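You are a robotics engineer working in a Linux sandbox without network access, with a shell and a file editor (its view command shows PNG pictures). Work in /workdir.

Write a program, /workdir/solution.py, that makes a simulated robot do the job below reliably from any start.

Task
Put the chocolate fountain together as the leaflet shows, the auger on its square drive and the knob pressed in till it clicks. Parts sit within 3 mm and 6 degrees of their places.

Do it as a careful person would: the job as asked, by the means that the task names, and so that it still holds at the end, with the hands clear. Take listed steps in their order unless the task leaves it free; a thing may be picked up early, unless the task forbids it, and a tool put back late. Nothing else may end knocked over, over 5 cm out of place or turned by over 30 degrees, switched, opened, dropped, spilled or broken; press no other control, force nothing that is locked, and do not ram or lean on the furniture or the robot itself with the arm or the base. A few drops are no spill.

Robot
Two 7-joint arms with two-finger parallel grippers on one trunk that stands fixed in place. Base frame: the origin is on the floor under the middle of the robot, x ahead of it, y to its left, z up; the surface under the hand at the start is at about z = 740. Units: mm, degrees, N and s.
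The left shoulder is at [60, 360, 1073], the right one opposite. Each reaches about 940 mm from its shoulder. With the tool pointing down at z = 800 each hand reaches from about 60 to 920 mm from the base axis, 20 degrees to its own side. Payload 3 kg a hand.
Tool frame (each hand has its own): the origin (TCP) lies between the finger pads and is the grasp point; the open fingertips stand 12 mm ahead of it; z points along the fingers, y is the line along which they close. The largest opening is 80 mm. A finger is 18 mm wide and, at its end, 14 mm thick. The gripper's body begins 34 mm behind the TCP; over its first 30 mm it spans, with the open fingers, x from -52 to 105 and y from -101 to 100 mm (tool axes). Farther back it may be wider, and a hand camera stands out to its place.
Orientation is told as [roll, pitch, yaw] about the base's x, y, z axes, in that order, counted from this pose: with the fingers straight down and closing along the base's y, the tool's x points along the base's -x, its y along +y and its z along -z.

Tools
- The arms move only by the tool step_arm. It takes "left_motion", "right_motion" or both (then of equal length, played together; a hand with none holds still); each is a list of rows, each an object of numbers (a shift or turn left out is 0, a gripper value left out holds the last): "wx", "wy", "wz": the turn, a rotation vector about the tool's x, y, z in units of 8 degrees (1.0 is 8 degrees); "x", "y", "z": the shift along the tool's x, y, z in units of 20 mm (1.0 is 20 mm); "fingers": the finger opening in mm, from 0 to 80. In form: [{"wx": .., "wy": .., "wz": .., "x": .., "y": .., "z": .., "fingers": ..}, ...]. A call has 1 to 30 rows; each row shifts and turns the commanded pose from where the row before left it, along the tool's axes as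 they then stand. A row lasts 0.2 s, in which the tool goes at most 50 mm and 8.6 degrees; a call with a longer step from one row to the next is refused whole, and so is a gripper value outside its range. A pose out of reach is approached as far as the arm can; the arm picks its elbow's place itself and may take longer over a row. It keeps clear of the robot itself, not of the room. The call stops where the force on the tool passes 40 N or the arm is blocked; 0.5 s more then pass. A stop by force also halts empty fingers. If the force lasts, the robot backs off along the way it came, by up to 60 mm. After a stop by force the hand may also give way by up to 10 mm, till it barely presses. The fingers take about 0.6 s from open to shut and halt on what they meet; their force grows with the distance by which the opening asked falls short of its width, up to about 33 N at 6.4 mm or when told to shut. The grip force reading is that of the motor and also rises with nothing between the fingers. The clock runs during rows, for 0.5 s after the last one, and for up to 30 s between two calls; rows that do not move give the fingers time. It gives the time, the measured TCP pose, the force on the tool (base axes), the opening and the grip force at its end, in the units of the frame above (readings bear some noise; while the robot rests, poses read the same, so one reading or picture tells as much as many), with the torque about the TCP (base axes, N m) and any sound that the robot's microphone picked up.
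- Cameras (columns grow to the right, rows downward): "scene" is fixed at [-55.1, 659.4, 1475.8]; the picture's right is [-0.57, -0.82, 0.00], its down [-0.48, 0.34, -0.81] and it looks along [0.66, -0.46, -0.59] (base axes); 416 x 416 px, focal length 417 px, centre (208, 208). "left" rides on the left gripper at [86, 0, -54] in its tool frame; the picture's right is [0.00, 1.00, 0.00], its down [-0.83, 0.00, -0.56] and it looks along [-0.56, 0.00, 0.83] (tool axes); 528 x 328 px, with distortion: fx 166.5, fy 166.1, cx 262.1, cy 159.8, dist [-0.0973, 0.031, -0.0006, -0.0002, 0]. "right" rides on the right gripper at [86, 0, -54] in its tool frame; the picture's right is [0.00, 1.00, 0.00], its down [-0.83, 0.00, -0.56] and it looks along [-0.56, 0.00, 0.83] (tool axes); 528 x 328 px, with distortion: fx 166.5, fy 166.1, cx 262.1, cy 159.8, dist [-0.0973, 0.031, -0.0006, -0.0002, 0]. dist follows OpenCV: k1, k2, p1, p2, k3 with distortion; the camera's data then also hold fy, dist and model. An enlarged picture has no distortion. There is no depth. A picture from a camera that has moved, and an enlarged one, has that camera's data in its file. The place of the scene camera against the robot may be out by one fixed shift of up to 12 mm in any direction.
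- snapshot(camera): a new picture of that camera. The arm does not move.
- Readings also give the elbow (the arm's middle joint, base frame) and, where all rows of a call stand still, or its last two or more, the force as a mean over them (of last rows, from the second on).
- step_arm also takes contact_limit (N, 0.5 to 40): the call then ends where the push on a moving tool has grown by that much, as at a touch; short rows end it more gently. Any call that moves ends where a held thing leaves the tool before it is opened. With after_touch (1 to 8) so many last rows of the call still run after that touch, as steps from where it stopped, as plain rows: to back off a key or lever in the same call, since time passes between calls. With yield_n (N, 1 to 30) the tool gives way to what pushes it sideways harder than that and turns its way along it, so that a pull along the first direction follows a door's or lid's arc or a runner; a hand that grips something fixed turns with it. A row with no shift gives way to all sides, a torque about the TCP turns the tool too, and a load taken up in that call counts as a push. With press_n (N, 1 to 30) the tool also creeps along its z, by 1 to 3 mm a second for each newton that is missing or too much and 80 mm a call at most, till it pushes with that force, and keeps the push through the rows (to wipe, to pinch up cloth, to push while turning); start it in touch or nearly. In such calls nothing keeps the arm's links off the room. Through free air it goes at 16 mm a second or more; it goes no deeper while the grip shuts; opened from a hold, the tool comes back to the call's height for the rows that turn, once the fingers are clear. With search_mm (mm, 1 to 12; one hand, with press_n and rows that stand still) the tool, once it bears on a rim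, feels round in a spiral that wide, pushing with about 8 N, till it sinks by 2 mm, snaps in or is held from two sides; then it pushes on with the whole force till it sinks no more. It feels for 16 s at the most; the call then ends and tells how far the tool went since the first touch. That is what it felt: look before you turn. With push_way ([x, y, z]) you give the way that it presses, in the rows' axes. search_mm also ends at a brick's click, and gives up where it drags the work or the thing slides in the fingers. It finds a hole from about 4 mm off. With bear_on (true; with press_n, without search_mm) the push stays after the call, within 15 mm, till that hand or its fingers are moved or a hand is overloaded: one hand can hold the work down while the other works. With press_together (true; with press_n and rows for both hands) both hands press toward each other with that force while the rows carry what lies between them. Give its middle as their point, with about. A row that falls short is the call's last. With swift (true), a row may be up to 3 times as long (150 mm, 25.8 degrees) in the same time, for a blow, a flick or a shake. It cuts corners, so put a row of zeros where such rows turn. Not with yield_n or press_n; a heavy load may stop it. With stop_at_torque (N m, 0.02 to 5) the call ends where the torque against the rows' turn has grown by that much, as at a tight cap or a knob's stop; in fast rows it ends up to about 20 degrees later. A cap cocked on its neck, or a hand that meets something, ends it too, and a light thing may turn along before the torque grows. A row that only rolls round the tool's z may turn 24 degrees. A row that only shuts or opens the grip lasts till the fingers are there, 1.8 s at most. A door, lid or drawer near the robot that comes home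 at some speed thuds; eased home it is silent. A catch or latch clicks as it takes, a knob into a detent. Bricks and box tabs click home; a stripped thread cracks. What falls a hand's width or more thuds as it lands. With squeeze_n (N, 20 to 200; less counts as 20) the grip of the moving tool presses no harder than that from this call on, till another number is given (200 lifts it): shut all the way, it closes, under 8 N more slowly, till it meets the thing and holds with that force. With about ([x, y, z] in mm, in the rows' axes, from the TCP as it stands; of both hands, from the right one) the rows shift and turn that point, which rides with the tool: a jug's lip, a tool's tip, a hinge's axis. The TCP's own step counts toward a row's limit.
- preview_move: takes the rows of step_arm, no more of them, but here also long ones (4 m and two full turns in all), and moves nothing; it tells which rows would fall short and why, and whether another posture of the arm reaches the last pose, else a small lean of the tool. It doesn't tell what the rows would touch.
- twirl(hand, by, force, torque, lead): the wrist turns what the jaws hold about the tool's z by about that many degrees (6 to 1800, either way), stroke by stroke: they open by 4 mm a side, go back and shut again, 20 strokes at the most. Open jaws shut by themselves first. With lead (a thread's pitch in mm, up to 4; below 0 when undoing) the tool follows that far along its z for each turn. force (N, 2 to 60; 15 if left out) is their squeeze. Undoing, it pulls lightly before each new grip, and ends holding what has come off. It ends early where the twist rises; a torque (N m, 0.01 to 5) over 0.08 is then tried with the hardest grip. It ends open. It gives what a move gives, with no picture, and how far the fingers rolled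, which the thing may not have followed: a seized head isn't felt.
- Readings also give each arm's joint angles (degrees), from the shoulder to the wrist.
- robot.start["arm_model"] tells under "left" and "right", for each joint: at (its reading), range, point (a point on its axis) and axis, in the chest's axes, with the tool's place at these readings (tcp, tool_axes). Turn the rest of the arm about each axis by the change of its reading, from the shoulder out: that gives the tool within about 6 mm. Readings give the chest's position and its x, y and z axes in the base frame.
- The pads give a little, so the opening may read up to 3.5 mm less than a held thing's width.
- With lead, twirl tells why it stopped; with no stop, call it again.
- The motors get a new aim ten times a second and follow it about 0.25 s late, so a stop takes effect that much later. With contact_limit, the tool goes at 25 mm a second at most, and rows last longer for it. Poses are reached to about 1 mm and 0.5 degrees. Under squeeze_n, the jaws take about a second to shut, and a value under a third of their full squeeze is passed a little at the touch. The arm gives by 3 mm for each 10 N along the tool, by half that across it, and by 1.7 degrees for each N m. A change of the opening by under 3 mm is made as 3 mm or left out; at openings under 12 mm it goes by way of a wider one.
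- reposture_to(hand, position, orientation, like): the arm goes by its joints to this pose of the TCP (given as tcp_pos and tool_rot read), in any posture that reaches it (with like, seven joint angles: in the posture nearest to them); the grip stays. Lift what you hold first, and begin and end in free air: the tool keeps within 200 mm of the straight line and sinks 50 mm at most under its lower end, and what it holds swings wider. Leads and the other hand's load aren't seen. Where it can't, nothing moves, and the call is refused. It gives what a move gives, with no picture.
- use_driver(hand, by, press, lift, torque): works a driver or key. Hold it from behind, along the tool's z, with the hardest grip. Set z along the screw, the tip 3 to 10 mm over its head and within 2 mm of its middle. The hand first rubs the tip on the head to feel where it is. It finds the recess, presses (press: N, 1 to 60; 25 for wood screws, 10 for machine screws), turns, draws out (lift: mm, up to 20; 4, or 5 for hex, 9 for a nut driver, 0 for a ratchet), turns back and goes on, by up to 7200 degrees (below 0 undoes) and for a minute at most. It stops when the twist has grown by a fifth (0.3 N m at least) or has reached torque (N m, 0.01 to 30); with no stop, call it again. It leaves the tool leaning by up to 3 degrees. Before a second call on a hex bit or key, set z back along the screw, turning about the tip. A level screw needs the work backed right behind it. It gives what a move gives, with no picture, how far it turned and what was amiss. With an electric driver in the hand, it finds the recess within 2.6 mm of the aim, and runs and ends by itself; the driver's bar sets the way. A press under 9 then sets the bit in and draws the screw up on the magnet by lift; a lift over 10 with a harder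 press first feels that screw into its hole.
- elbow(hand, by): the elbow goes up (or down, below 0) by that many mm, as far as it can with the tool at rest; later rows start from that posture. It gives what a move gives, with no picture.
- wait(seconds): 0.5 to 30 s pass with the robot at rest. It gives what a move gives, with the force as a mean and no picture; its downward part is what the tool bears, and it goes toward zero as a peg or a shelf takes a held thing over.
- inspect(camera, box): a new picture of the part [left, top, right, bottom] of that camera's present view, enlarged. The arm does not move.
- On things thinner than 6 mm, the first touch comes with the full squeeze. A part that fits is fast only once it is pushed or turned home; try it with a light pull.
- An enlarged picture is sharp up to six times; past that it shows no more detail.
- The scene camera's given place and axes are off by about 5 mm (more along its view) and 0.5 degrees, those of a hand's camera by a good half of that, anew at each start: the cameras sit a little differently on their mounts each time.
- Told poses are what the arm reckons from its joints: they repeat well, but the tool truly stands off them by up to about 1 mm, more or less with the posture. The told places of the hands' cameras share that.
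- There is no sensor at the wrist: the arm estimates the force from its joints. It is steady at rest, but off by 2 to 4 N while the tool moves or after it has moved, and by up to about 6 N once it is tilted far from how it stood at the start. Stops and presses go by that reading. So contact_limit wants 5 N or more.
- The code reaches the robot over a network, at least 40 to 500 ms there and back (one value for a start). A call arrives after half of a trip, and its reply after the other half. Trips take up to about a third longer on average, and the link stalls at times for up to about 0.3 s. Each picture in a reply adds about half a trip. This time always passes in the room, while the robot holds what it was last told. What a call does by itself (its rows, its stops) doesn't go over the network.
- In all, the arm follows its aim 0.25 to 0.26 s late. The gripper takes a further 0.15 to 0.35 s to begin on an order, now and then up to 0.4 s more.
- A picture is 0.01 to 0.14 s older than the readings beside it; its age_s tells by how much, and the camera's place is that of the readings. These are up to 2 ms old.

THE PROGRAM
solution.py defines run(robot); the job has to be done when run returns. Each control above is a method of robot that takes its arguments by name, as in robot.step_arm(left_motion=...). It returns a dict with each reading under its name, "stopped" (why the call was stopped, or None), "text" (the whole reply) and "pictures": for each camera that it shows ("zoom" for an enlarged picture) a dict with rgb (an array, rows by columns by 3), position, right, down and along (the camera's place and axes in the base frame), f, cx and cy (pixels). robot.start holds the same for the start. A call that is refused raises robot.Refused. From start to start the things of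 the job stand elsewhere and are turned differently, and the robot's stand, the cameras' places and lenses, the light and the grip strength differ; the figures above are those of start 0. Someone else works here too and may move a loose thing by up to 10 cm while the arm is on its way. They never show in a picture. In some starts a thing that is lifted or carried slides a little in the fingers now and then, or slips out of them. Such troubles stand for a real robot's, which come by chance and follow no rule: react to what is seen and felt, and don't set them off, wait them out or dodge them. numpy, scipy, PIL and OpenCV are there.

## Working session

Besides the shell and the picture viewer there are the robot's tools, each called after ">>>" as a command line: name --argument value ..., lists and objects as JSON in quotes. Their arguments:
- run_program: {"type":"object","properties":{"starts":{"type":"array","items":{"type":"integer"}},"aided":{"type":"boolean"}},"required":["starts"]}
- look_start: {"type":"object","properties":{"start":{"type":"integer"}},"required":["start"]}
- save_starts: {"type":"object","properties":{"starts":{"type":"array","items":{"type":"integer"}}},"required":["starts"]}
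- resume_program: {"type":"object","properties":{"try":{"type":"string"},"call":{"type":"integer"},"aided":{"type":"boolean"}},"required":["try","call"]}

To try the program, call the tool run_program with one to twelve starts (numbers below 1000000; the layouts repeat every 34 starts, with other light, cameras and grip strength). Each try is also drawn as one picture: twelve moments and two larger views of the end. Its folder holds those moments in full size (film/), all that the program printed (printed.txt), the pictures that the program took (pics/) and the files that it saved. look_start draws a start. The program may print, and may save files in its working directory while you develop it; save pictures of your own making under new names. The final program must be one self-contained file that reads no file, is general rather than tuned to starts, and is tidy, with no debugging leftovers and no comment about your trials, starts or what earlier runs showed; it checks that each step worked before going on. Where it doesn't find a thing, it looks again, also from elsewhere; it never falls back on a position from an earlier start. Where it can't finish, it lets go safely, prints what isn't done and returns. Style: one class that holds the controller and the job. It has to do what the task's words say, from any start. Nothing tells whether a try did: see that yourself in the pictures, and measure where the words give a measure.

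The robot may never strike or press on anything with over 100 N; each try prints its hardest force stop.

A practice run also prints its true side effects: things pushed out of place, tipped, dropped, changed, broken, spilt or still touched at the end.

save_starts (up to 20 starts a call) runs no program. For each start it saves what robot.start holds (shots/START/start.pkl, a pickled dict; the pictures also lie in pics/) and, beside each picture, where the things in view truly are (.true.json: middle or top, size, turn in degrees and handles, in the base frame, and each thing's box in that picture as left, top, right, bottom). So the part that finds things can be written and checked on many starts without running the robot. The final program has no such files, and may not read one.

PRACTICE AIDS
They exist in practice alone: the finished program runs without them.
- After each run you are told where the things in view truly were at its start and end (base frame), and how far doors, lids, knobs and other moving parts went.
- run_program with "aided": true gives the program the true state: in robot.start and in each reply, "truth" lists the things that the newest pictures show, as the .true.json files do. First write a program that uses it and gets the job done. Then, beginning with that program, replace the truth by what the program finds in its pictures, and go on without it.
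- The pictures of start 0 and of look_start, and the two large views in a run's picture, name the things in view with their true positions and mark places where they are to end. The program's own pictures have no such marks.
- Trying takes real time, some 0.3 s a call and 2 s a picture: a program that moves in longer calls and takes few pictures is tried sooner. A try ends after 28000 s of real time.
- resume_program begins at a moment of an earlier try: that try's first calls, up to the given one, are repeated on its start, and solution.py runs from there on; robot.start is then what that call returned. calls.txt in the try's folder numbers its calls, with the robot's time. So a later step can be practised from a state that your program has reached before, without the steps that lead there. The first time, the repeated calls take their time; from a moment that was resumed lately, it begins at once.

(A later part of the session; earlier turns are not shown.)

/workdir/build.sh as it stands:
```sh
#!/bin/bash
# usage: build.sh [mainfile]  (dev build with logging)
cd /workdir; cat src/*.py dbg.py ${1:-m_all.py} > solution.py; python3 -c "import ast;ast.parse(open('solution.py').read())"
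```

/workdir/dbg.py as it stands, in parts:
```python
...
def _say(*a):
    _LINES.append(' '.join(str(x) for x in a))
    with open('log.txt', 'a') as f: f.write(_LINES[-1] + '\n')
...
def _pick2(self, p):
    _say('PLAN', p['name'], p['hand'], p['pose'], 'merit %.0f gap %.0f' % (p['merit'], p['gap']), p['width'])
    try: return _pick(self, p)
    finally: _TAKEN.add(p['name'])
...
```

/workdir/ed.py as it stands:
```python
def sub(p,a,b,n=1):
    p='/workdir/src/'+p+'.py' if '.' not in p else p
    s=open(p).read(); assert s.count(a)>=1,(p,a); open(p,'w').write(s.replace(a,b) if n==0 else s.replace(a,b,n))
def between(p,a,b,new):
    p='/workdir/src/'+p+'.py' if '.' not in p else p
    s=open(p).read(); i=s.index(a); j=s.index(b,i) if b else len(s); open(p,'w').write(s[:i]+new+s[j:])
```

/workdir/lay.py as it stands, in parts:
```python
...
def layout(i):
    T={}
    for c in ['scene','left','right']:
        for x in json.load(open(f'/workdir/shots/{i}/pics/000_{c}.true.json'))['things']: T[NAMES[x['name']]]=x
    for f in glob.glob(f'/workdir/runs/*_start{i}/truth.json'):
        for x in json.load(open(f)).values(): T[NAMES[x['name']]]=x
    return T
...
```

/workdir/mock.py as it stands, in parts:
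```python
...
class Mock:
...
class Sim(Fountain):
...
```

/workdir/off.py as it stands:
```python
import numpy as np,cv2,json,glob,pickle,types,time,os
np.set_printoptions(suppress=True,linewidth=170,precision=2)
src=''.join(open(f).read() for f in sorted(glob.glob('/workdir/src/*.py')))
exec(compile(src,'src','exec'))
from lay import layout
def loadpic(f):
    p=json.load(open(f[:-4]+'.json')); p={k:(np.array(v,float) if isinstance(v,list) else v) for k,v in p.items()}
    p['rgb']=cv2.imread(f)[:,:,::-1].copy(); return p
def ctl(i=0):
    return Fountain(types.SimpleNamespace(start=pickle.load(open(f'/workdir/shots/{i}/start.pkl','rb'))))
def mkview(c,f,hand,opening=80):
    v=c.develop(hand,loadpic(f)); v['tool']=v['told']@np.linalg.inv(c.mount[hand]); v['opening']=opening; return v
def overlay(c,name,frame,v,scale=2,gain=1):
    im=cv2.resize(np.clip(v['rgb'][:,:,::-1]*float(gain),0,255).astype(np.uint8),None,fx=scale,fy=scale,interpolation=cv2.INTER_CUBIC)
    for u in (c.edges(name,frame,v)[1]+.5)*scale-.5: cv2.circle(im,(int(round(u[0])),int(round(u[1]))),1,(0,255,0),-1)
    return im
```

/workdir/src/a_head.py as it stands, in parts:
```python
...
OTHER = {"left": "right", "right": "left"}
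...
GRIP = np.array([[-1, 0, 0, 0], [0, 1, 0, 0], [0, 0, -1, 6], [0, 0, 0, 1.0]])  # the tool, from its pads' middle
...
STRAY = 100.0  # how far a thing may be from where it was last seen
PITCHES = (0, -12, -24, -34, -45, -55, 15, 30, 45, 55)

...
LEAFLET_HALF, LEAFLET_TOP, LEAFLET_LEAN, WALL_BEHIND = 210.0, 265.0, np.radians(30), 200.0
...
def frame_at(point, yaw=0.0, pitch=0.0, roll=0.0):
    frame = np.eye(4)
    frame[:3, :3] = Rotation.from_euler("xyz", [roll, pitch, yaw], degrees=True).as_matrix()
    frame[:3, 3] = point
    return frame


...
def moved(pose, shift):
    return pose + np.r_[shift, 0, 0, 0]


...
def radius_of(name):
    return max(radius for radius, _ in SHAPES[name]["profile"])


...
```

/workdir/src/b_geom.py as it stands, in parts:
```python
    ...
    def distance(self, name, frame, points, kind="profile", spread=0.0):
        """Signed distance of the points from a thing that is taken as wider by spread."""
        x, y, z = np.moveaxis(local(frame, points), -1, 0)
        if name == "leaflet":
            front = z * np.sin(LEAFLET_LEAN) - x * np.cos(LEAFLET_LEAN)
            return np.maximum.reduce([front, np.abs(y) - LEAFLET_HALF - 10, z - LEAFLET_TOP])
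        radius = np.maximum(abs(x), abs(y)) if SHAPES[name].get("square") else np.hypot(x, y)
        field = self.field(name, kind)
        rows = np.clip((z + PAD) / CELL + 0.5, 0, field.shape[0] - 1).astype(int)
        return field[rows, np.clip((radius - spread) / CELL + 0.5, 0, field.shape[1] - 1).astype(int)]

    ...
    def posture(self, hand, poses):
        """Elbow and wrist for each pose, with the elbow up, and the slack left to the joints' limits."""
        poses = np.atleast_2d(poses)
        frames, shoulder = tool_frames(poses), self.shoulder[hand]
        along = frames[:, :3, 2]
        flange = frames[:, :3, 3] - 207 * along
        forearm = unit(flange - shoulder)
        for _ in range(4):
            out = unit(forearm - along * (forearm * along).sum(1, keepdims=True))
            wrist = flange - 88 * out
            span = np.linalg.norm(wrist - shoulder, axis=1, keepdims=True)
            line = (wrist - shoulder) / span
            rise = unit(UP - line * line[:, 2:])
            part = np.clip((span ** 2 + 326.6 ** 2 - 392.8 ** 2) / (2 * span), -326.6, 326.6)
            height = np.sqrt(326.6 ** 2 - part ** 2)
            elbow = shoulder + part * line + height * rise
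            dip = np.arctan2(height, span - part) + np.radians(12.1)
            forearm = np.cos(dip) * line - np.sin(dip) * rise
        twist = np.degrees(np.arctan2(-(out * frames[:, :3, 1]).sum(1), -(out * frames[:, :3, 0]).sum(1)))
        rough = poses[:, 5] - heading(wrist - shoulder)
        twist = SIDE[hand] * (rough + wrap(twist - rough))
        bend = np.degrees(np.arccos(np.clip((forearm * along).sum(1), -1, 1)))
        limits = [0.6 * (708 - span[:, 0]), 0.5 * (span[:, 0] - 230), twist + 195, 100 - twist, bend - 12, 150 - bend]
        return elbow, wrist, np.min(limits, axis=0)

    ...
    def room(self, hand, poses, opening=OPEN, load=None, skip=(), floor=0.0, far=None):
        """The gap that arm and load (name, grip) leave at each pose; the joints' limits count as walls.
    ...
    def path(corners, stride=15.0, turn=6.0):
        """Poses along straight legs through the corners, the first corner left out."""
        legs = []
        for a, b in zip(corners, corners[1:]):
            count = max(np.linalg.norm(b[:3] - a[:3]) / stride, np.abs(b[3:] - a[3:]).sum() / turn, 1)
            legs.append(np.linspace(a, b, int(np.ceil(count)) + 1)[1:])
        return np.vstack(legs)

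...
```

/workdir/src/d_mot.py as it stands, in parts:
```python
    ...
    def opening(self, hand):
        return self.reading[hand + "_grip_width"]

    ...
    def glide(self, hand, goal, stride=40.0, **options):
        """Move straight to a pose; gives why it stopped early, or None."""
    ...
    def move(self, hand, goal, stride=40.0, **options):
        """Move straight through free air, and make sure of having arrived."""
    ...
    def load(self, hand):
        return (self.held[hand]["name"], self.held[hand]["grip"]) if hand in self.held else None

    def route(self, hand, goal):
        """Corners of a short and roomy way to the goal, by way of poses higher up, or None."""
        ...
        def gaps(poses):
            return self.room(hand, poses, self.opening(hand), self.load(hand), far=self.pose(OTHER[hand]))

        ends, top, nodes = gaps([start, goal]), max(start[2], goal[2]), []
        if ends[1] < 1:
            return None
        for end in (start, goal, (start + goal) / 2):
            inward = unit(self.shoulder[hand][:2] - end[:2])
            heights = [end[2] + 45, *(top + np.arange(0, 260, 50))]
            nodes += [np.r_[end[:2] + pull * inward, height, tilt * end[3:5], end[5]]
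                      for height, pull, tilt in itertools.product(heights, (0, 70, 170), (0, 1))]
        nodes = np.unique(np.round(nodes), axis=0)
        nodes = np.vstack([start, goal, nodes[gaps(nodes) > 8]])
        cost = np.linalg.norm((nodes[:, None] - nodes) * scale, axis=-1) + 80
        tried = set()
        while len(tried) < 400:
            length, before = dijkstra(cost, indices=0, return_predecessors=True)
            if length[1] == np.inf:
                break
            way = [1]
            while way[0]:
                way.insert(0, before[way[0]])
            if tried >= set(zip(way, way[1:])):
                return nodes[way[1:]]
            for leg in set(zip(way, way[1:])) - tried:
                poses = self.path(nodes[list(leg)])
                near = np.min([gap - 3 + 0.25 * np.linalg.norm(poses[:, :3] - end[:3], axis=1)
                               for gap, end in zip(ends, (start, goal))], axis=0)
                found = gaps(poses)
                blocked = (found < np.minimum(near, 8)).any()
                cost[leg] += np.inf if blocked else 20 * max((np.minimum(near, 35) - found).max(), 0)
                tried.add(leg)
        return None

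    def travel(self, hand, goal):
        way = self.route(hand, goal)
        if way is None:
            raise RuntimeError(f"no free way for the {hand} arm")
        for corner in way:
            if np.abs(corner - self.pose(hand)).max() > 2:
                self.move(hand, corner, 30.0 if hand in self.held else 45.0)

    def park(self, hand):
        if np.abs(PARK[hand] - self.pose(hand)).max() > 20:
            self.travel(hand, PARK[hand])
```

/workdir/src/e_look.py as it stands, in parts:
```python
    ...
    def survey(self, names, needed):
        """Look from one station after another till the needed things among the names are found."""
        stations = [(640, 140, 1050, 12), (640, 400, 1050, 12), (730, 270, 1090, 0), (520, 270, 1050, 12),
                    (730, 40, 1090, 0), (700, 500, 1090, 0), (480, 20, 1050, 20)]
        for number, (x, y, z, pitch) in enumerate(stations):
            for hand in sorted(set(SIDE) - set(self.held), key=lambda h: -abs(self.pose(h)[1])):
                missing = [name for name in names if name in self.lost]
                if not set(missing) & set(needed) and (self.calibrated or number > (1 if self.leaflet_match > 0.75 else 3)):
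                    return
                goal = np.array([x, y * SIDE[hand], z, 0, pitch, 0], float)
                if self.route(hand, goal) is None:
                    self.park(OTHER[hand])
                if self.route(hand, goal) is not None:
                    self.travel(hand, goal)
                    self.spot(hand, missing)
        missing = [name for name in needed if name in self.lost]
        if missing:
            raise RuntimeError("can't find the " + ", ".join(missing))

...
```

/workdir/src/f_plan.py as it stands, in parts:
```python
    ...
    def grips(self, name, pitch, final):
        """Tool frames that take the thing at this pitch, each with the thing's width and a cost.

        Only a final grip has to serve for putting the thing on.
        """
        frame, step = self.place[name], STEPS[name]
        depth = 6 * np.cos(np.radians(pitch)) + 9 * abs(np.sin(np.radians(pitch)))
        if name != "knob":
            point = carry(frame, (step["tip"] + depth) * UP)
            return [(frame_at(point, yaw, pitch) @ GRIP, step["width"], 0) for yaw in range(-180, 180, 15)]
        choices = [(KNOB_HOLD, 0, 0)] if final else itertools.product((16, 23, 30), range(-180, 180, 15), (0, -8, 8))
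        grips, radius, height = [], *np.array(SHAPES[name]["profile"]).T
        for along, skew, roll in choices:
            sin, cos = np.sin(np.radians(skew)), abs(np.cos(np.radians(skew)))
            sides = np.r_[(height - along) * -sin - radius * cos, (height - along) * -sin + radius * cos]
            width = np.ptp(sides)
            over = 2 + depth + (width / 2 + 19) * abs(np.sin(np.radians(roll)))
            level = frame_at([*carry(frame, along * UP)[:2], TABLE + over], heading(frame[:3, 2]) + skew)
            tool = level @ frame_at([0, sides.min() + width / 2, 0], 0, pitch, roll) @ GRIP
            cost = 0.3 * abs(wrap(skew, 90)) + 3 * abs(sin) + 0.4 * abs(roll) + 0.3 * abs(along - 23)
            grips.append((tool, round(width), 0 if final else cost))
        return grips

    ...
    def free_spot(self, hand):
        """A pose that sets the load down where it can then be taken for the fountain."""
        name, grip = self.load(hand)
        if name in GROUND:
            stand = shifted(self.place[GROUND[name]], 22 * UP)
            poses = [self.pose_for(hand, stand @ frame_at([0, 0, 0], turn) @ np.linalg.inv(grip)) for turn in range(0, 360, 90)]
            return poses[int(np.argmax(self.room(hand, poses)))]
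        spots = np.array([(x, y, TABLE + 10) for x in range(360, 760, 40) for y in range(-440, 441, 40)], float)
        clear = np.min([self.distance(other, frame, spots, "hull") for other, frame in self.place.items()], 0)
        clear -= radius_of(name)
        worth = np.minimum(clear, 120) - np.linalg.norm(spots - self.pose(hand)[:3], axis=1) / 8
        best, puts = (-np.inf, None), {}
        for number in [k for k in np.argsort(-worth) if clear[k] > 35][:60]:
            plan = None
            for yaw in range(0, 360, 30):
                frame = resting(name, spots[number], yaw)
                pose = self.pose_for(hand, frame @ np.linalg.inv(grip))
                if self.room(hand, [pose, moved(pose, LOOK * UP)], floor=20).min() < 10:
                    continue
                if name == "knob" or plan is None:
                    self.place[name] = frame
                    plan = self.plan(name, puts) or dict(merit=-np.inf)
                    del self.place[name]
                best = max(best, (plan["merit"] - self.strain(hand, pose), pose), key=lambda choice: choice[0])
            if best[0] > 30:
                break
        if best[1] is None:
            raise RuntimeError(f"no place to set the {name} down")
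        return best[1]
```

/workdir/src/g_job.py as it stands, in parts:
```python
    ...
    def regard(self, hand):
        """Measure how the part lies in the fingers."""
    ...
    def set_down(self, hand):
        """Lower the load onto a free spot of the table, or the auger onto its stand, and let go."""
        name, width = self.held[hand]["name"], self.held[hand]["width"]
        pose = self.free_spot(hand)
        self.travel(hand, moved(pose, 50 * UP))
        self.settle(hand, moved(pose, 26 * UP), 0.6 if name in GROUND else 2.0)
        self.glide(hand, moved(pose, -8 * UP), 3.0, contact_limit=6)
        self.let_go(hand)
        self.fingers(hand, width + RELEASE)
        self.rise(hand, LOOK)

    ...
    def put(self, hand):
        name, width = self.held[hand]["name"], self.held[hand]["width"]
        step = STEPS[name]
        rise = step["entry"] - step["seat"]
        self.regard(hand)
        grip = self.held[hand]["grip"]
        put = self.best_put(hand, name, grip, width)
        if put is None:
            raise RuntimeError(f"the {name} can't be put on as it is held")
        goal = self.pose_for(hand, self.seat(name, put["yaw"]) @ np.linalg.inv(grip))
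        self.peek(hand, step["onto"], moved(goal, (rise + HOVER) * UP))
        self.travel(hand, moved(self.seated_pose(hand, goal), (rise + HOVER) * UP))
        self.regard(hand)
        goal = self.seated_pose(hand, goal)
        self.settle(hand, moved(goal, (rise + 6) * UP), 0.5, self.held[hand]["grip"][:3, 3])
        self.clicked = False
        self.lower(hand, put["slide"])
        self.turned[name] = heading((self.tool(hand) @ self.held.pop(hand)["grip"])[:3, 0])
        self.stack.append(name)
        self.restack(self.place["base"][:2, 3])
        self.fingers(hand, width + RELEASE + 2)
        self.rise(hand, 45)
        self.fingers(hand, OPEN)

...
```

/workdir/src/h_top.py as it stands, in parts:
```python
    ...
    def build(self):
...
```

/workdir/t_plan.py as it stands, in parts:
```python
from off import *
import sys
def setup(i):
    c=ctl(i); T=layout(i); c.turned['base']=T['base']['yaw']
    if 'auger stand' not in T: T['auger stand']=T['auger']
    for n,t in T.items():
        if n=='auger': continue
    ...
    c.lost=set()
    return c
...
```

```bash
cd /workdir && python3 - <<'EOF'
from ed import *
sub('b_geom',"np.abs(y) - LEAFLET_HALF - 10, z - LEAFLET_TOP])","np.abs(y) - LEAFLET_HALF - 10, z - LEAFLET_TOP]) - spread")
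sub('f_plan','''        clear = np.min([self.distance(other, frame, spots, "hull") for other, frame in self.place.items()], 0)
        clear -= radius_of(name)
''','''        clear = np.min([self.distance(other, frame, spots, "hull", radius_of(name))
                        for other, frame in self.place.items()], axis=0)
''')
sub('f_plan',"dict(merit=-np.inf)","dict(merit=-100)")
sub('g_job','''        rise = step["entry"] - step["seat"]
        self.regard(hand)''','''        rise = step["entry"] - step["seat"]
        self.park(OTHER[hand])
        self.regard(hand)''')
sub('g_job','''        pose = self.free_spot(hand)
''','''        self.park(OTHER[hand])
        pose = self.free_spot(hand)
''')
EOF
cat > /tmp/d17.py <<'EOF'
import sys; sys.path.insert(0,'/workdir')
from mock import *
old=Sim.travel
def tr(s,h,g):
    if s.route(h,g) is None:
        P=[s.pose(h),g]; print('start/goal',P,s.room(h,P,s.opening(h),s.load(h)),s.posture(h,P)[2]); 
        for d in ([0,0,45],[-70,0,45],[-170,0,45]): print(d,s.room(h,s.path([P[0],moved(P[0],d)]),s.opening(h),s.load(h)))
        raise SystemExit
    old(s,h,g)
Sim.travel=tr
m=Mock(17); c=Sim(m); m.c=c; c.build()
EOF
python3 /tmp/d17.py
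cat > m5.py <<'EOF'
def _main(c):
    r=c.robot
    c.place={}; c.lost=set()
    for pitch,yaw,z in ((-34,0,900),(-45,0,900),(45,180,900)):
        base=np.array([800,-360,z+60,0,pitch,yaw],float)
        c.travel('right',np.array([700,-360,1050,0,pitch,yaw],float)); c.move('right',base)
        for x in range(960,1000,6):
            goal=np.array([x,-360,z,0,pitch,yaw],float)
            sl=c.posture('right',goal)[2][0]; span=np.linalg.norm(c.posture('right',goal)[1][0]-c.shoulder['right'])
            if span<698: continue
            if span>728: break
            st=c.glide('right',goal,20.0)
            _say('REACH',pitch,x,'span %.1f'%span,c.pose('right')-goal,c.reading['right_joint angles'],st and st[:80],[l[:150] for l in c.reading['text'].split('\n') if 'reach' in l or 'short' in l])
        c.move('right',base)
    c.move('right',np.array([700,-360,1050,0,45,180],float))
EOF
python3 - <<'EOF'
import re
s=open('/workdir/m5.py').read().replace('range(960,1000,6)','range(930,1010,5)'); open('/workdir/m5.py','w').write(s)
EOF
./build.sh m5.py; python3 - <<'EOF'
from t_plan import *
T=layout(4); print({k:v['centre'] for k,v in T.items() if k in('leaflet','tub','column')})
EOF
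```

```text
start/goal [array([819.41, 310.9 , 795.61,   0.  , -12.  , -19.  ]), array([ 676.73, -116.73,  805.61,   -0.  ,  -12.  ,  -45.  ])] [34.13 43.77] [21.62 24.78]
[0, 0, 45] [41.63 47.9  50.86]
[-70, 0, 45] [43.47 41.15 39.03 37.14 35.46 33.99]
[-170, 0, 45] [42.24 38.6  35.23 32.1  29.18 26.44 23.87 21.46 19.19 17.06 15.07 13.2 ]
{'column': [833.0, -310.0, 824.0], 'leaflet': [954.0, 220.0, 873.0]}
```

```bash
cd /workdir && sed -i 's/((-34,0,900),(-45,0,900),(45,180,900))/((-34,0,1000),(-45,0,1000),(45,180,1000))/' m5.py && ./build.sh m5.py && python3 - <<'EOF'
from ed import *
sub('d_mot',"heights = [end[2] + 45, *(top + np.arange(0, 260, 50))]","heights = [end[2] + 45, top, top + 60, max(top + 120, 980), max(top + 120, 1090)]")
sub('d_mot',"(0, 70, 170), (0, 1))]","(0, 110), (0, 1))]")
sub('d_mot',"while len(tried) < 400:","while True:")
sub('d_mot',"""            if length[1] == np.inf:
                break
""","""            if length[1] == np.inf:
                return None
""")
sub('d_mot',"""                tried.add(leg)
        return None
""","""                tried.add(leg)
""")
EOF
```

```text
(no output)
```

>>> run_program --starts '[4]' --aided true

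```text
start 4: the program ran to its end; ended at 16 s after 9 calls; force stops 0; side effects: none; picture: runs/018_start4/film.png
truly, at the start (base frame, mm): fountain base middle [549.0, 24.0, 778.0], turned -95.0 degrees; fountain basin middle [579.0, 285.0, 757.0], turned 74.0 degrees; auger middle [763.0, 132.0, 837.0], turned -67.0 degrees; fountain column middle [833.0, -310.0, 824.0], turned 161.0 degrees; large fountain tier middle [677.0, -177.0, 756.0], turned -146.0 degrees; middle fountain tier middle [886.0, -177.0, 756.0], turned 32.0 degrees; small fountain tier middle [718.0, -462.0, 756.0], turned 105.0 degrees; fountain crown middle [782.0, -35.0, 753.0], turned -92.0 degrees; crown knob middle [770.0, 393.0, 751.0], turned -102.0 degrees; knob stand middle [765.0, 295.0, 750.0], turned -90.0 degrees; auger stand middle [763.0, 132.0, 761.0], turned -67.0 degrees; leaflet middle [954.0, 220.0, 873.0], turned -90.0 degrees
truly, at the end (base frame, mm): fountain base middle [549.0, 24.0, 778.0], turned -95.0 degrees; fountain basin middle [579.0, 285.0, 757.0], turned 74.0 degrees; auger middle [763.0, 132.0, 837.0], turned -67.0 degrees; fountain column middle [833.0, -310.0, 824.0], turned 161.0 degrees; large fountain tier middle [677.0, -177.0, 756.0], turned -146.0 degrees; middle fountain tier middle [886.0, -177.0, 756.0], turned 32.0 degrees; small fountain tier middle [718.0, -462.0, 756.0], turned 105.0 degrees; fountain crown middle [782.0, -35.0, 753.0], turned -92.0 degrees; crown knob middle [770.0, 393.0, 751.0], turned -102.0 degrees; knob stand middle [765.0, 295.0, 750.0], turned -90.0 degrees; auger stand middle [763.0, 132.0, 761.0], turned -67.0 degrees; leaflet middle [954.0, 220.0, 873.0], turned -90.0 degrees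; chocolate drops tub middle [975.0, -650.0, 795.0], turned -90.0 degrees
on.py", line 720, in travel
    raise RuntimeError(f"no free way for the {hand} arm")
RuntimeError: no free way for the right arm

clock 16 calls 9 cpu 0 stack 1 click False
```

```bash
cd /workdir && grep -E "REACH|Error" runs/018_start4/log.txt | cut -c1-220
```

```text
REACH -34 945 span 698.1 [-0.7  0.2 -1.3 -0.2  0.1  0. ] [0.6, 55.8, -0.9, 55.2, 0.8, 35.1, -0.2] None []
REACH -34 950 span 703.1 [0.4 0.  0.7 0.3 0.3 0.3] [0.1, 58.2, -0.3, 50.5, 1.1, 37.6, -1.0] None []
REACH -34 955 span 708.1 [-0.2 -0.2  0.1 -0.2  0.   0. ] [0.5, 60.0, -0.9, 47.5, 0.8, 38.5, -0.2] None []
REACH -34 960 span 713.1 [-0.2  0.4  0.5 -0.2  0.   0.1] [0.5, 63.1, -0.9, 42.0, 0.8, 40.9, -0.1] None []
REACH -34 965 span 718.1 [ 0.5  0.   0.   0.2 -0.4 -0.1] [0.2, 67.0, -0.7, 35.1, 1.0, 43.5, -0.2] None []
REACH -34 970 span 723.1 [-4.2 -0.4 -0.3  0.1 -0.1 -0.1] [0.2, 74.7, -0.9, 20.9, 1.2, 50.3, -0.2] None ['right hand out of reach, approached as far as the arm can: row 1 (row 1: the arm is stretched; short by 4.0 mm and 
    raise RuntimeError(f"no free way for the {hand} arm")
RuntimeError: no free way for the right arm
```

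```bash
cd /workdir && python3 - <<'EOF'
from ed import *
sub('b_geom',"0.6 * (708 - span[:, 0])","0.5 * (716 - span[:, 0])")
sub('a_head',"PITCHES = (0, -12, -24, -34, -45, -55, 15, 30, 45, 55)","PITCHES = (0, -12, -24, -33, -39, -50, 15, 30, 42, 55)")
sub('f_plan','''            return [(frame_at(point, yaw, pitch) @ GRIP, step["width"], 0) for yaw in range(-180, 180, 15)]''','''            return [(frame_at(point, yaw) @ frame_at([short * np.sign(pitch), 0, 0], 0, pitch) @ GRIP, step["width"], short)
                    for yaw in range(-180, 180, 15) for short in ([0] if final else [0, 7])]''')
EOF
OMP_NUM_THREADS=1 timeout 570 python3 mock.py "[(i,None) for i in (12,16,17,24)]+[(i,i) for i in (1,7,13,15,16,17,18,20,21,22,23,24)]"
```

```text
12/None OK  calls 165 rows 1126 gap (17.8, 52) 22s  
16/None OK  calls 172 rows 1273 gap (10.2, 120) 28s  
17/None OK  calls 168 rows 1172 gap (22.0, 125) 22s  
24/None OK  calls 166 rows 1165 gap (11.1, 85) 27s  
1/1 FAIL calls 88 rows 712 gap (22.0, 45) 14s ['moved middle tier'] no room to take the middle tier; Not done: middle tier, small tier, crown, knob not in place.
7/7 OK  calls 165 rows 1167 gap (12.8, 28) 16s ['moved base', 'slip small tier'] the base wasn't where it had been; the small tier slipped out of the fingers
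13/13 OK  calls 168 rows 1215 gap (12.2, 1) 15s ['moved base', 'slip crown'] the base wasn't where it had been; the crown slipped out of the fingers
15/15 OK  calls 177 rows 1275 gap (8.3, 131) 17s ['moved base', 'slip small tier'] the base wasn't where it had been; the small tier slipped out of the fingers
16/16 OK  calls 179 rows 1296 gap (10.2, 127) 27s ['moved middle tier', 'slip middle tier'] the middle tier slipped out of the fingers
17/17 OK  calls 178 rows 1235 gap (22.3, 136) 23s ['moved crown', 'slip crown'] the crown slipped out of the fingers
18/18 OK  calls 175 rows 1299 gap (22.0, 49) 26s ['moved base', 'slip large tier'] the base wasn't where it had been; the large tier slipped out of the fingers
20/20 OK  calls 174 rows 1296 gap (14.8, 88) 26s ['moved base', 'slip column'] the base wasn't where it had been; the column slipped out of the fingers
21/21 OK  calls 172 rows 1201 gap (16.5, 28) 25s ['moved column', 'slip crown'] the crown slipped out of the fingers
22/22 OK  calls 175 rows 1210 gap (14.6, 85) 28s ['moved crown', 'slip column'] the column slipped out of the fingers
23/23 OK  calls 174 rows 1232 gap (14.2, 78) 27s ['moved basin', 'slip small tier'] the small tier slipped out of the fingers
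24/24 OK  calls 176 rows 1205 gap (11.1, 95) 30s ['moved large tier', 'slip column'] the column slipped out of the fingers
```

```bash
cd /workdir && ./build.sh && cat > sm.sh <<'EOF'
#!/bin/bash
# sm.sh NNN : short summary of each try of a run
for d in /workdir/runs/$1_start*; do echo "== $(basename $d) $(tail -1 $d/printed.txt)"; grep -E '^(!!|MOVED|PLAN)|search_mm|heard|Error' $d/log.txt | sed -E 's/^PLAN ([a-z]{3})[a-z ]*(left|right) \[ *([-0-9.]+) +([-0-9.]+) +[-0-9.]+ +([-0-9.]+) +([-0-9.]+) +([-0-9.]+) *\] merit ([-0-9]+) gap ([-0-9]+).*/\1:\2 p\6 g\9;/; s/left/L/; s/right/R/' | cut -c1-150 | awk '/;$/{printf "%s ",$0; next}{print ""; print $0}' | grep -v '^$'; done
EOF
chmod +x sm.sh
```

```text
(no output)
```

>>> run_program --starts '[16,6]' --aided true

```text
start 16: the program ran to its end; ended at 687 s after 350 calls; force stops 0; side effects: none; picture: runs/019_start16/film.png
truly, at the start (base frame, mm): fountain base middle [560.0, 143.0, 778.0], turned 168.0 degrees; fountain basin middle [530.0, 391.0, 757.0], turned 21.0 degrees; auger middle [764.0, 307.0, 837.0], turned -113.0 degrees; fountain column middle [727.0, 97.0, 824.0], turned 6.0 degrees; large fountain tier middle [526.0, -64.0, 756.0], turned -90.0 degrees; middle fountain tier middle [870.0, -78.0, 756.0], turned 52.0 degrees; small fountain tier middle [446.0, -264.0, 756.0], turned -33.0 degrees; fountain crown middle [839.0, 60.0, 753.0], turned -116.0 degrees; crown knob middle [712.0, 173.0, 751.0], turned -171.0 degrees; auger stand middle [764.0, 307.0, 761.0], turned -113.0 degrees; knob stand middle [765.0, 445.0, 750.0], turned -90.0 degrees
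truly, at the end (base frame, mm): fountain base middle [560.0, 143.0, 778.0], turned 168.0 degrees; fountain basin middle [560.0, 143.0, 807.0], turned -9.0 degrees; fountain column middle [560.0, 143.0, 878.0], turned -9.0 degrees; large fountain tier middle [560.0, 143.0, 850.0], turned -79.0 degrees; middle fountain tier middle [559.0, 143.0, 888.0], turned 157.0 degrees; small fountain tier middle [560.0, 143.0, 924.0], turned -3.0 degrees; fountain crown middle [560.0, 143.0, 966.0], turned -147.0 degrees; crown knob middle [560.0, 143.0, 977.0], turned 108.0 degrees
MOVED basin call 63
MOVED auger call 87
MOVED column call 107
MOVED large tier call 133
MOVED middle tier call 156
MOVED small tier call 178
MOVED crown call 200
Trouble: can't make out the crown in the fingers
Trouble: can't make out the crown in the fingers
Trouble: can't get a steady view of the knob
MOVED knob call 300
The fountain is put together.
clock 687 calls 350 cpu 123 stack 9 click True

start 6: the program ran to its end; ended at 111 s after 89 calls; force stops 0; side effects: none; picture: runs/019_start6/film.png
truly, at the start (base frame, mm): fountain base middle [694.0, -59.0, 778.0], turned -89.0 degrees; fountain basin middle [584.0, 173.0, 757.0], turned 103.0 degrees; auger middle [844.0, 14.0, 837.0], turned -100.0 degrees; fountain column middle [727.0, -213.0, 824.0], turned 3.0 degrees; large fountain tier middle [504.0, -129.0, 756.0], turned 103.0 degrees; middle fountain tier middle [873.0, -338.0, 756.0], turned 21.0 degrees; small fountain tier middle [605.0, -375.0, 756.0], turned -131.0 degrees; fountain crown middle [828.0, 204.0, 753.0], turned 43.0 degrees; crown knob middle [818.0, 342.0, 751.0], turned -170.0 degrees; knob stand middle [815.0, 295.0, 750.0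], turned -90.0 degrees; auger stand middle [844.0, 14.0, 761.0], turned -100.0 degrees; leaflet middle [1004.0, 220.0, 873.0], turned -90.0 degrees
truly, at the end (base frame, mm): fountain base middle [694.0, -59.0, 778.0], turned -90.0 degrees; fountain basin middle [693.0, -59.0, 807.0], turned 89.0 degrees; auger middle [844.0, 14.0, 837.0], turned -100.0 degrees; fountain column middle [727.0, -213.0, 824.0], turned 3.0 degrees; large fountain tier middle [504.0, -129.0, 756.0], turned 103.0 degrees; middle fountain tier middle [873.0, -338.0, 756.0], turned 21.0 degrees; small fountain tier middle [605.0, -375.0, 756.0], turned -131.0 degrees; fountain crown middle [828.0, 204.0, 753.0], turned 43.0 degrees; crown knob middle [818.0, 342.0, 751.0], turned -170.0 degrees
MOVED basin call 68
Trouble: the basin doesn't sit home
Trouble: the basin doesn't sit home
Trouble: the basin doesn't sit home
Trouble: the basin doesn't sit home
Trouble: the basin doesn't sit home
Trouble: the basin doesn't sit home
Trouble: the basin doesn't sit home
Not done: basin, auger, column, large tier, middle tier, small tier, crown, knob not in place.
clock 110 calls 89 cpu 9 stack 2 click False
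```

```bash
cd /workdir && ./sm.sh 019
```

```text
== 019_start16 clock 687 calls 350 cpu 123 stack 9 click True
bas:L p10. g38; 
MOVED basin [530.0, 391.0, 757.0] -> [530.0, 391.0, 797.0] last seen at call 62 now 63
aug:L p0. g42; 
MOVED auger [764.0, 307.0, 837.0] -> [764.0, 307.0, 877.0] last seen at call 86 now 87
col:L p0. g42; 
MOVED column [727.0, 97.0, 824.0] -> [727.0, 97.0, 864.0] last seen at call 106 now 107
lar:L p0. g40; 
MOVED large tier [527.0, -64.0, 756.0] -> [527.0, -64.0, 796.0] last seen at call 132 now 133
mid:R p-33. g19; 
MOVED middle tier [870.0, -78.0, 756.0] -> [870.0, -79.0, 795.0] last seen at call 155 now 156
sma:L p0. g41; 
MOVED small tier [447.0, -264.0, 756.0] -> [446.0, -264.0, 796.0] last seen at call 177 now 178
cro:R p42. g5; 
MOVED crown [839.0, 60.0, 754.0] -> [840.0, 60.0, 794.0] last seen at call 199 now 200
!! put can't make out the crown in the fingers
!! put can't make out the crown in the fingers
cro:L p15. g25; 
!! fit can't get a steady view of the knob
kno:L p-12. g17; 
MOVED knob [711.0, 172.0, 751.0] -> [710.0, 172.0, 791.0] last seen at call 299 now 300
kno:L p45. g16; 
   #345 t678 l n2 [ 560.5  142.4 1008.2] [  0.1   0.  -74.3] F [-1.2 -2.1 11.6] w 0.0   heard: snap
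== 019_start6 clock 110 calls 89 cpu 9 stack 2 click False
bas:R p0. g37; 
MOVED basin [584.0, 173.0, 757.0] -> [583.0, 172.0, 796.0] last seen at call 67 now 68
   #77 t100 r n2 [696.2 -56.4 819. ] [-0.1  0.3 32.7] F [ 0.2  2.9 -1.7] w 57.7 {'press_n': 8, 'search_mm': 4, 'push_way': [-0.015707317311820675, -0.
!! check the basin doesn't sit home
!! check the basin doesn't sit home
!! check the basin doesn't sit home
!! check the basin doesn't sit home
!! check the basin doesn't sit home
!! check the basin doesn't sit home
!! check the basin doesn't sit home
```

```bash
cd /workdir && sed -i "s/^    try: return _pick(self, p)$/    _TAKEN.add(p['name']); return _pick(self, p)/; /finally: _TAKEN.add/d" dbg.py && awk '/PLAN basin/{f=1} f' runs/019_start6/log.txt | grep -v '>> park' | cut -c1-175 | head -30; grep -A1 "^#77" runs/019_start6/replies.txt | cut -c1-600 | head -1; echo; awk '/PLAN crown/{f=1} f' runs/019_start16/log.txt | grep -E "seek|!!|>> (f|s|p)[^a]|PLAN" | cut -c1-150 | head -60
```

```text
PLAN basin right [585.5 176.  769.3   0.    0.   45. ] merit 47 gap 37 59
>> pick
   #64 t75 r n3 [585.9 176.1 834.7] [ 0.1 -0.3 45.3] F [ 0.4  0.2 -0.6] w 66.9  
   #65 t77 r n4 [585.7 176.1 798.9] [ 0.1 -0.2 44.7] F [-1.   0.5  0.5] w 66.9  
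   #66 t79 r n9 [585.8 176.1 769.7] [-0.2  0.4 45.2] F [-0.2  0.1  1.1] w 66.9 {'contact_limit': 8} 
   #67 t81 r n3 [585.7 176.2 769.7] [-0.1  0.4 45.3] F [ 0.3 -0.1 -0.2] w 57.7  
MOVED basin [584.0, 173.0, 757.0] -> [583.0, 172.0, 796.0] last seen at call 67 now 68
   #68 t83 r n6 [585.5 175.7 809.1] [-0.1  0.4 45.2] F [-0.4  0.8 -1.6] w 57.7  
>> put right
  #69 seek basin r q0.84 [583.3 173.  781.6] lean 0.3 yaw -0.1 d [-2.  -2.5  2.2] truth d[0.2 0.9 2.6] yaw 103.0 tilt 0 0.1s
   #70 t85 r n5 [615.4  81.2 866.1] [ 0.   0.5 30.4] F [ 1.2  0.1 -1.5] w 57.7  
  #71 seek base r q0.88 [695.5 -60.  740.1] lean 0.0 yaw 3.6 d [ 2.6 -0.9  0.1] truth d[ 1.5 -1.   0.6] yaw -89.0 tilt 0 0.0s
   #72 t86 r n5 [657.1  11.8 911.3] [-0.1  0.9 30. ] F [ 0.4  0.2 -2.2] w 57.7  
   #73 t88 r n5 [698.3 -57.9 866.6] [-0.1  0.8 30. ] F [ 0.   0.6 -2.4] w 57.7  
  #74 seek basin r q0.85 [695.5 -59.6 839.4] lean 0.3 yaw -15.3 d [0.2 0.5 0.3] truth d[0.6 1.4 2.4] yaw 88.0 tilt 0 0.2s
   #75 t90 r n3 [698.3 -57.9 849.7] [-0.1  0.9 30.5] F [ 0.1  1.7 -0.9] w 57.7  
   #76 t92 r n13 [697.9 -57.5 826.5] [ 0.1  0.9 30.5] F [-0.9  1.8 -1.2] w 57.7 {'contact_limit': 7} STOP stopped in row 10 : the force on the tool changed by as much as
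   #77 t100 r n2 [696.2 -56.4 819. ] [-0.1  0.3 32.7] F [ 0.2  2.9 -1.7] w 57.7 {'press_n': 8, 'search_mm': 4, 'push_way': [-0.015707317311820675, -0.0017451130490691216, 0.99
   #78 t102 r n3 [696.4 -56.3 820.1] [ 0.   0.2 32.7] F [0.7 0.1 3. ] w 69.4  
   #79 t103 r n4 [696.2 -56.1 863.9] [-0.1  0.3 32.7] F [-0.1 -0.2  0.4] w 69.7  
   #80 t105 r n3 [696.3 -56.1 864. ] [-0.1  0.3 32.7] F [-0.2  0.   0.2] w 79.5  
>> check right basin
  #81 seek basin r q0.59 [696.1 -56.1 789.4] lean 1.0 yaw -12.6 d [ 0.6  3.8 -0.6] truth d[ 2.9  3.  -0.6] yaw 89.0 tilt 0 0.0s
!! check the basin doesn't sit home
>> fit basin
>> check right basin
  #82 seek basin r q0.59 [696.1 -56.1 789.5] lean 1.0 yaw -12.6 d [ 0.6  3.8 -0.5] truth d[ 2.9  3.  -0.5] yaw 89.0 tilt 0 0.0s
!! check the basin doesn't sit home
>> fit basin
>> check right basin
#77 ['stopped', 'text', 'clock', 'chest position', 'chest axes', 'truth', 'pictures']clock: 100.0 right joints allow a turn about the tool's z of: [150.0, -190.0] the right tool went since the first touch: [-1.1, 0.2, -0.5] stopped in row 2 (right hand): it sank and bears again, or is held from two sides; the commanded pose is now the measured one

PLAN crown right [833.9  61.1 768.9   0.   42.  195. ] merit 8 gap 5 56
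>> pick
>> put right
  #201 seek crown r q0.87 [837.9  62.4 781.4] lean 0.5 yaw -0.0 d [-0.4  0.2  0.8] truth d[-2.2  2.4  0.9] yaw -117.0 tilt 0 0.2s
  #204 seek column r q0.87 [559.1 145.1 794.2] lean 0.0 yaw -15.1 d [-1.2  1.9  0.2] truth d[-0.9  2.1  0.2] yaw -9.0 tilt 0 0.1s
  #206 seek crown r q0.45 [558.4 146.  981.8] lean 3.9 yaw -60.0 d [-1.3  0.5 -2.1] truth d[-0.9  2.4 -1.7] yaw -176.0 tilt 1 0.4s
!! put can't make out the crown in the fingers
>> fit crown
>> put right
  #207 seek crown r q0.46 [558.4 146.  981.9] lean 4.0 yaw -60.0 d [-1.3  0.5 -2.1] truth d[-0.9  2.4 -1.7] yaw -176.0 tilt 1 0.4s
!! put can't make out the crown in the fingers
>> fit crown
>> set_down right
  #217 seek crown l q0.91 [523.6 358.5 740.1] lean 0.0 yaw 0.0 d [ 3.3 -2.   0.1] truth d[0.6 0.5 0.6] yaw -117.0 tilt 0 0.1s
PLAN crown left [525.1 358.5 767.9   0.   15.   -0.1] merit 46 gap 25 56
>> pick
>> put left
  #223 seek crown l q0.86 [523.9 358.6 780.1] lean 0.4 yaw -0.0 d [ 0.3 -0.2  0. ] truth d[ 0.8 -0.4 -0.4] yaw -117.0 tilt 0 0.2s
  #226 seek column l q0.97 [560.5 142.9 794.2] lean 0.0 yaw -15.1 d [ 1.5 -2.3  0.2] truth d[ 0.5 -0.1  0.2] yaw -9.0 tilt 0 0.1s
  #228 seek crown l q0.82 [560.2 143.4 985. ] lean 0.7 yaw -30.2 d [-0.5  0.5  0.7] truth d[0.3 0.3 0.5] yaw -147.0 tilt 1 0.4s
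  #238 seek crown l q0.92 [561.1 142.  953.4] lean 0.2 yaw -29.7 d [ 0.6 -0.8  0.7] truth d[ 1.1 -0.   0.9] yaw -147.0 tilt 0 0.1s
>> fit knob
  #241 seek knob l q0.74 [735.7 178.3 751. ] lean 90.0 yaw 9.3 d [42.7  3.5 -0. ] truth d[ 4.5  2.2 -0. ] yaw -171.0 tilt 90 0.9s
  #243 seek knob l q0.91 [693.  171.  750.9] lean 90.0 yaw -170.7 d [-4.  -4.2 -0.1] truth d[ 0.3  1.1 -0.1] yaw -171.0 tilt 90 1.0s
  #245 seek knob l q0.87 [692.8 171.2 751. ] lean 90.0 yaw -170.7 d [ 0.1 -2.9 -0. ] truth d[ 0.1  1.3 -0. ] yaw -171.0 tilt 90 1.0s
>> find_again left knob
  #247 seek knob l q0.33 [743.7 181.6 751. ] lean 90.0 yaw 13.5 d [31.2  4.5  0. ] truth d[12.7  4.1  0. ] yaw -171.0 tilt 90 1.2s
  #248 seek knob l q0.00 [456.9 -72.7 751. ] lean 90.0 yaw -60.0 d [ 38.4 -23.8   0. ] truth d[-264.8 -228.8    0. ] yaw -171.0 tilt 90 0.3s
  #249 seek knob l q0.00 [481.  251.9 751. ] lean 90.0 yaw -120.0 d [ 24.5 -13.2   0. ] truth d[-221.3   95.8    0. ] yaw -171.0 tilt 90 0.3s
>> survey
  #253 seek knob r q0.00 [1038.1  102.4  751. ] lean 90.0 yaw 90.0 d [ 9.6 16.2  0. ] truth d[326.1 -90.1   0. ] yaw -171.0 tilt 90 0.3s
  #257 seek knob l q0.00 [462.9 102.9 751. ] lean 90.0 yaw -150.0 d [ 14.4 -22.5   0. ] truth d[-232.2  -60.4    0. ] yaw -171.0 tilt 90 0.3s
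  #258 seek knob l q0.66 [693.5 171.6 751. ] lean 90.0 yaw -169.7 d [ 9.  -1.8  0. ] truth d[0.6 2.1 0. ] yaw -171.0 tilt 90 0.7s
  #262 seek knob l q0.92 [693.  170.8 751. ] lean 90.0 yaw -170.6 d [-0.2 -4.2 -0. ] truth d[ 0.2  1.  -0. ] yaw -171.0 tilt 90 0.9s
>> find_again left knob
  #264 seek knob l q0.34 [744.1 181.8 751. ] lean 90.0 yaw 13.9 d [31.6  4.5  0. ] truth d[13.2  4.1  0. ] yaw -171.0 tilt 90 1.1s
  #265 seek knob l q0.00 [456.6 -80.3 751. ] lean 90.0 yaw -60.0 d [ 42.1 -21.6   0. ] truth d[-265.1 -236.4    0. ] yaw -171.0 tilt 90 0.2s
  #266 seek knob l q0.00 [480.  265.1 751. ] lean 90.0 yaw 90.0 d [31.5  3.9  0. ] truth d[-232.    72.6    0. ] yaw -171.0 tilt 90 0.2s
>> survey
  #270 seek knob r q0.00 [ 868.4 -321.5  751. ] lean 90.0 yaw -90.0 d [ 21.9 -29.    0. ] truth d[ 156.4 -475.     0. ] yaw -171.0 tilt 90 0.2s
  #271 seek knob r q0.00 [ 972.2 -323.7  751. ] lean 90.0 yaw -0.0 d [ 23.7 -15.3   0. ] truth d[ 240.7 -496.7    0. ] yaw -171.0 tilt 90 0.1s
  #275 seek knob l q0.00 [515.4  95.5 751. ] lean 90.0 yaw 45.0 d [46.9  9.9  0. ] truth d[-210.4  -91.3    0. ] yaw -171.0 tilt 90 0.3s
  #276 seek knob l q0.00 [459.8 113.1 751. ] lean 90.0 yaw -150.0 d [ 13.3 -22.4   0. ] truth d[-235.3  -50.1    0. ] yaw -171.0 tilt 90 0.3s
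  #277 seek knob l q0.00 [502.5 111.6 751. ] lean 90.0 yaw 30.0 d [50. -2.  0.] truth d[-226.3  -71.1    0. ] yaw -171.0 tilt 90 0.3s
  #278 seek knob l q0.00 [492.7 162.3 751. ] lean 90.0 yaw -15.0 d [44.2  2.7  0. ] truth d[-238.2   -5.6    0. ] yaw -171.0 tilt 90 0.3s
  #281 seek knob r q0.54 [ 993.1 -482.1  751. ] lean 90.0 yaw 79.3 d [20.6  5.8 -0. ] truth d[ 277.5 -674.2   -0. ] yaw -171.0 tilt 90 0.4s
  #282 seek knob r q0.38 [ 943.2 -675.2  751. ] lean 90.0 yaw -0.2 d [ 44.7 -13.4  -0. ] truth d[ 211.7 -848.1   -0. ] yaw -171.0 tilt 90 0.3s
  #283 seek knob r q0.75 [ 855.3 -581.6  751. ] lean 90.0 yaw 50.9 d [40.8 20.3 -0. ] truth d[ 131.  -769.7   -0. ] yaw -171.0 tilt 90 0.3s
  #286 seek knob l q0.00 [1071.1  644.   751. ] lean 90.0 yaw -45.0 d [ 24.6 -20.8   0. ] truth d[345.3 484.8   0. ] yaw -171.0 tilt 90 0.2s
  #287 seek knob l q0.70 [693.2 171.7 751. ] lean 90.0 yaw -171.2 d [ 6.7 -3.  -0. ] truth d[ 0.5  1.7 -0. ] yaw -171.0 tilt 90 0.6s
  #291 seek knob l q0.50 [693.1 170.7 751. ] lean 90.0 yaw -168.2 d [ 0.1 -4.  -0. ] truth d[ 0.2  1.7 -0. ] yaw -171.0 tilt 90 1.0s
>> find_again left knob
  #293 seek knob l q0.37 [743.9 181.6 751. ] lean 90.0 yaw 13.2 d [31.4  3.1  0. ] truth d[12.9  4.1  0. ] yaw -171.0 tilt 90 1.3s
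!! fit can't get a steady view of the knob
>> fit knob
  #295 seek knob l q0.39 [744.6 182.9 751. ] lean 90.0 yaw 15.5 d [39.1  5.8 -0. ] truth d[13.8  4.7 -0. ] yaw -171.0 tilt 90 0.8s
PLAN knob left [ 723.4  177.9  759.7    8.   -12.  -164.5] merit 12 gap 17 22
>> pick
>> set_down left
  #311 seek knob r q0.39 [ 548.4 -119.4  751. ] lean 90.0 yaw -177.0 d [ 7.6  0.4 -0. ] truth d[-8.1  0.7 -0. ] yaw 93.0 tilt 90 0.7s
```

```bash
cd /workdir && python3 ov.py runs/019_start16 3 0.85 201 206 241 243 247 295 311 && cp /tmp/m.png /tmp/m1.png && python3 ov.py runs/019_start6 3 0.85 69 74 81 && python3 -c "
import cv2,numpy as np
cv2.imwrite('/tmp/m.png',np.vstack([cv2.imread('/tmp/m1.png'),cv2.imread('/tmp/m.png')]))"; awk '/#311/{f=1} f' runs/019_start16/log.txt | grep -E "seek|!!|>> (f|s|p)[^a]|PLAN" | cut -c1-150 | head; awk '/fit basin/{f=1} f' runs/019_start6/log.txt | grep seek | head -1 | cut -c1-150; grep -E "seek base" runs/019_start6/log.txt | cut -c1-130
```

```text
  #311 seek knob r q0.39 [ 548.4 -119.4  751. ] lean 90.0 yaw -177.0 d [ 7.6  0.4 -0. ] truth d[-8.1  0.7 -0. ] yaw 93.0 tilt 90 0.7s
>> find_again right knob
  #313 seek knob r q0.00 [ 602.8 -172.4  751. ] lean 90.0 yaw 75.0 d [30.3  9.3  0. ] truth d[ 21.7 -72.2   0. ] yaw 93.0 tilt 90 0.3s
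  #314 seek knob r q0.00 [602.4 -66.4 751. ] lean 90.0 yaw -75.0 d [35.9 -8.7  0. ] truth d[21.3 71.5  0. ] yaw 93.0 tilt 90 0.3s
  #315 seek knob r q0.84 [ 595.3 -116.8  751. ] lean 90.0 yaw 2.9 d [46.8  0.9 -0. ] truth d[-0.2  1.2 -0. ] yaw 93.0 tilt 90 1.1s
  #319 seek knob l q0.64 [ 595.5 -117.9  751. ] lean 90.0 yaw 2.4 d [39.2 -0.1 -0. ] truth d[ 0.   0.3 -0. ] yaw 93.0 tilt 90 0.7s
PLAN knob left [ 558.3 -119.5  756.8    0.    45.  -177.6] merit 27 gap 16 22
>> pick
>> put left
  #325 seek knob l q0.85 [ 595.7 -117.5  788.6] lean 89.7 yaw 2.2 d [ 0.4 -0.1 -1.4] truth d[ 0.2  0.7 -1.3] yaw 89.0 tilt 90 0.3s
  #59 seek basin r q0.48 [584.  174.4 740. ] lean 0.0 yaw -0.0 d [0.5 2.1 0. ] truth d[-0.   1.4  0. ] yaw 103.0 tilt 0 0.0s
  #3 seek base r q0.89 [697.6 -57.  737.9] lean 0.0 yaw 0.0 d [-0.4  0.8 -2.1] truth d[ 3.6  2.  -1.6] yaw -89.0 tilt 0 0.0s
  #30 seek base r q1.00 [697.2 -59.9 738.6] lean 0.0 yaw 0.0 d [-0.4 -2.9 -1.4] truth d[ 3.2 -0.9 -0.9] yaw -89.0 tilt 0 0.1s
  #32 seek base r q0.94 [696.5 -58.8 740.4] lean 0.0 yaw -0.0 d [-0.4  0.8  0.4] truth d[2.5 0.2 0.9] yaw -89.0 tilt 0 0.0s
  #34 seek base r q0.85 [694.2 -55.5 740. ] lean 0.0 yaw 0.0 d [-2.   2.8  0. ] truth d[0.2 3.5 0.5] yaw -89.0 tilt 0 0.0s
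  #36 seek base r q1.00 [694.  -58.1 739.5] lean 0.0 yaw 0.0 d [ 0.5 -0.  -0.5] truth d[ 0.   0.9 -0. ] yaw -89.0 tilt 0 0.0s
  #38 seek base r q0.83 [693.6 -58.1 740.1] lean 0.0 yaw 0.0 d [-0.1 -0.   0.1] truth d[-0.4  0.9  0.6] yaw -89.0 tilt 0 0.0s
  #40 seek base r q0.99 [693.8 -58.  740.2] lean 0.0 yaw -0.0 d [0.1 0.  0.2] truth d[-0.2  1.   0.7] yaw -89.0 tilt 0 0.0s
  #44 seek base l q1.00 [695.9 -57.5 732.2] lean 0.0 yaw 0.0 d [ 2.2  0.6 -7.8] truth d[ 1.9  1.5 -7.3] yaw -89.0 tilt 0 0.1s
  #46 seek base l q0.85 [693.5 -59.5 740.3] lean 0.0 yaw 0.0 d [-0.4 -0.5  0.3] truth d[-0.5 -0.5  0.8] yaw -89.0 tilt 0 0.0s
  #48 seek base l q0.97 [692.3 -58.8 740. ] lean 0.0 yaw -0.0 d [-0.9  1.   0. ] truth d[-1.7  0.2  0.5] yaw -89.0 tilt 0 0.0s
  #50 seek base l q1.00 [693.2 -59.5 739.7] lean 0.0 yaw 0.0 d [-0.1 -0.7 -0.3] truth d[-0.8 -0.5  0.2] yaw -89.0 tilt 0 0.0s
  #52 seek base l q0.95 [693.6 -58.8 740.1] lean 0.0 yaw 0.0 d [0.4 0.1 0.1] truth d[-0.4  0.2  0.6] yaw -89.0 tilt 0 0.0s
  #54 seek base l q0.99 [693.2 -58.9 740. ] lean 0.0 yaw -0.0 d [-0.1  0.1 -0. ] truth d[-0.8  0.1  0.5] yaw -89.0 tilt 0 0.0s
  #71 seek base r q0.88 [695.5 -60.  740.1] lean 0.0 yaw 3.6 d [ 2.6 -0.9  0.1] truth d[ 1.5 -1.   0.6] yaw -89.0 tilt 0 0.0s
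```

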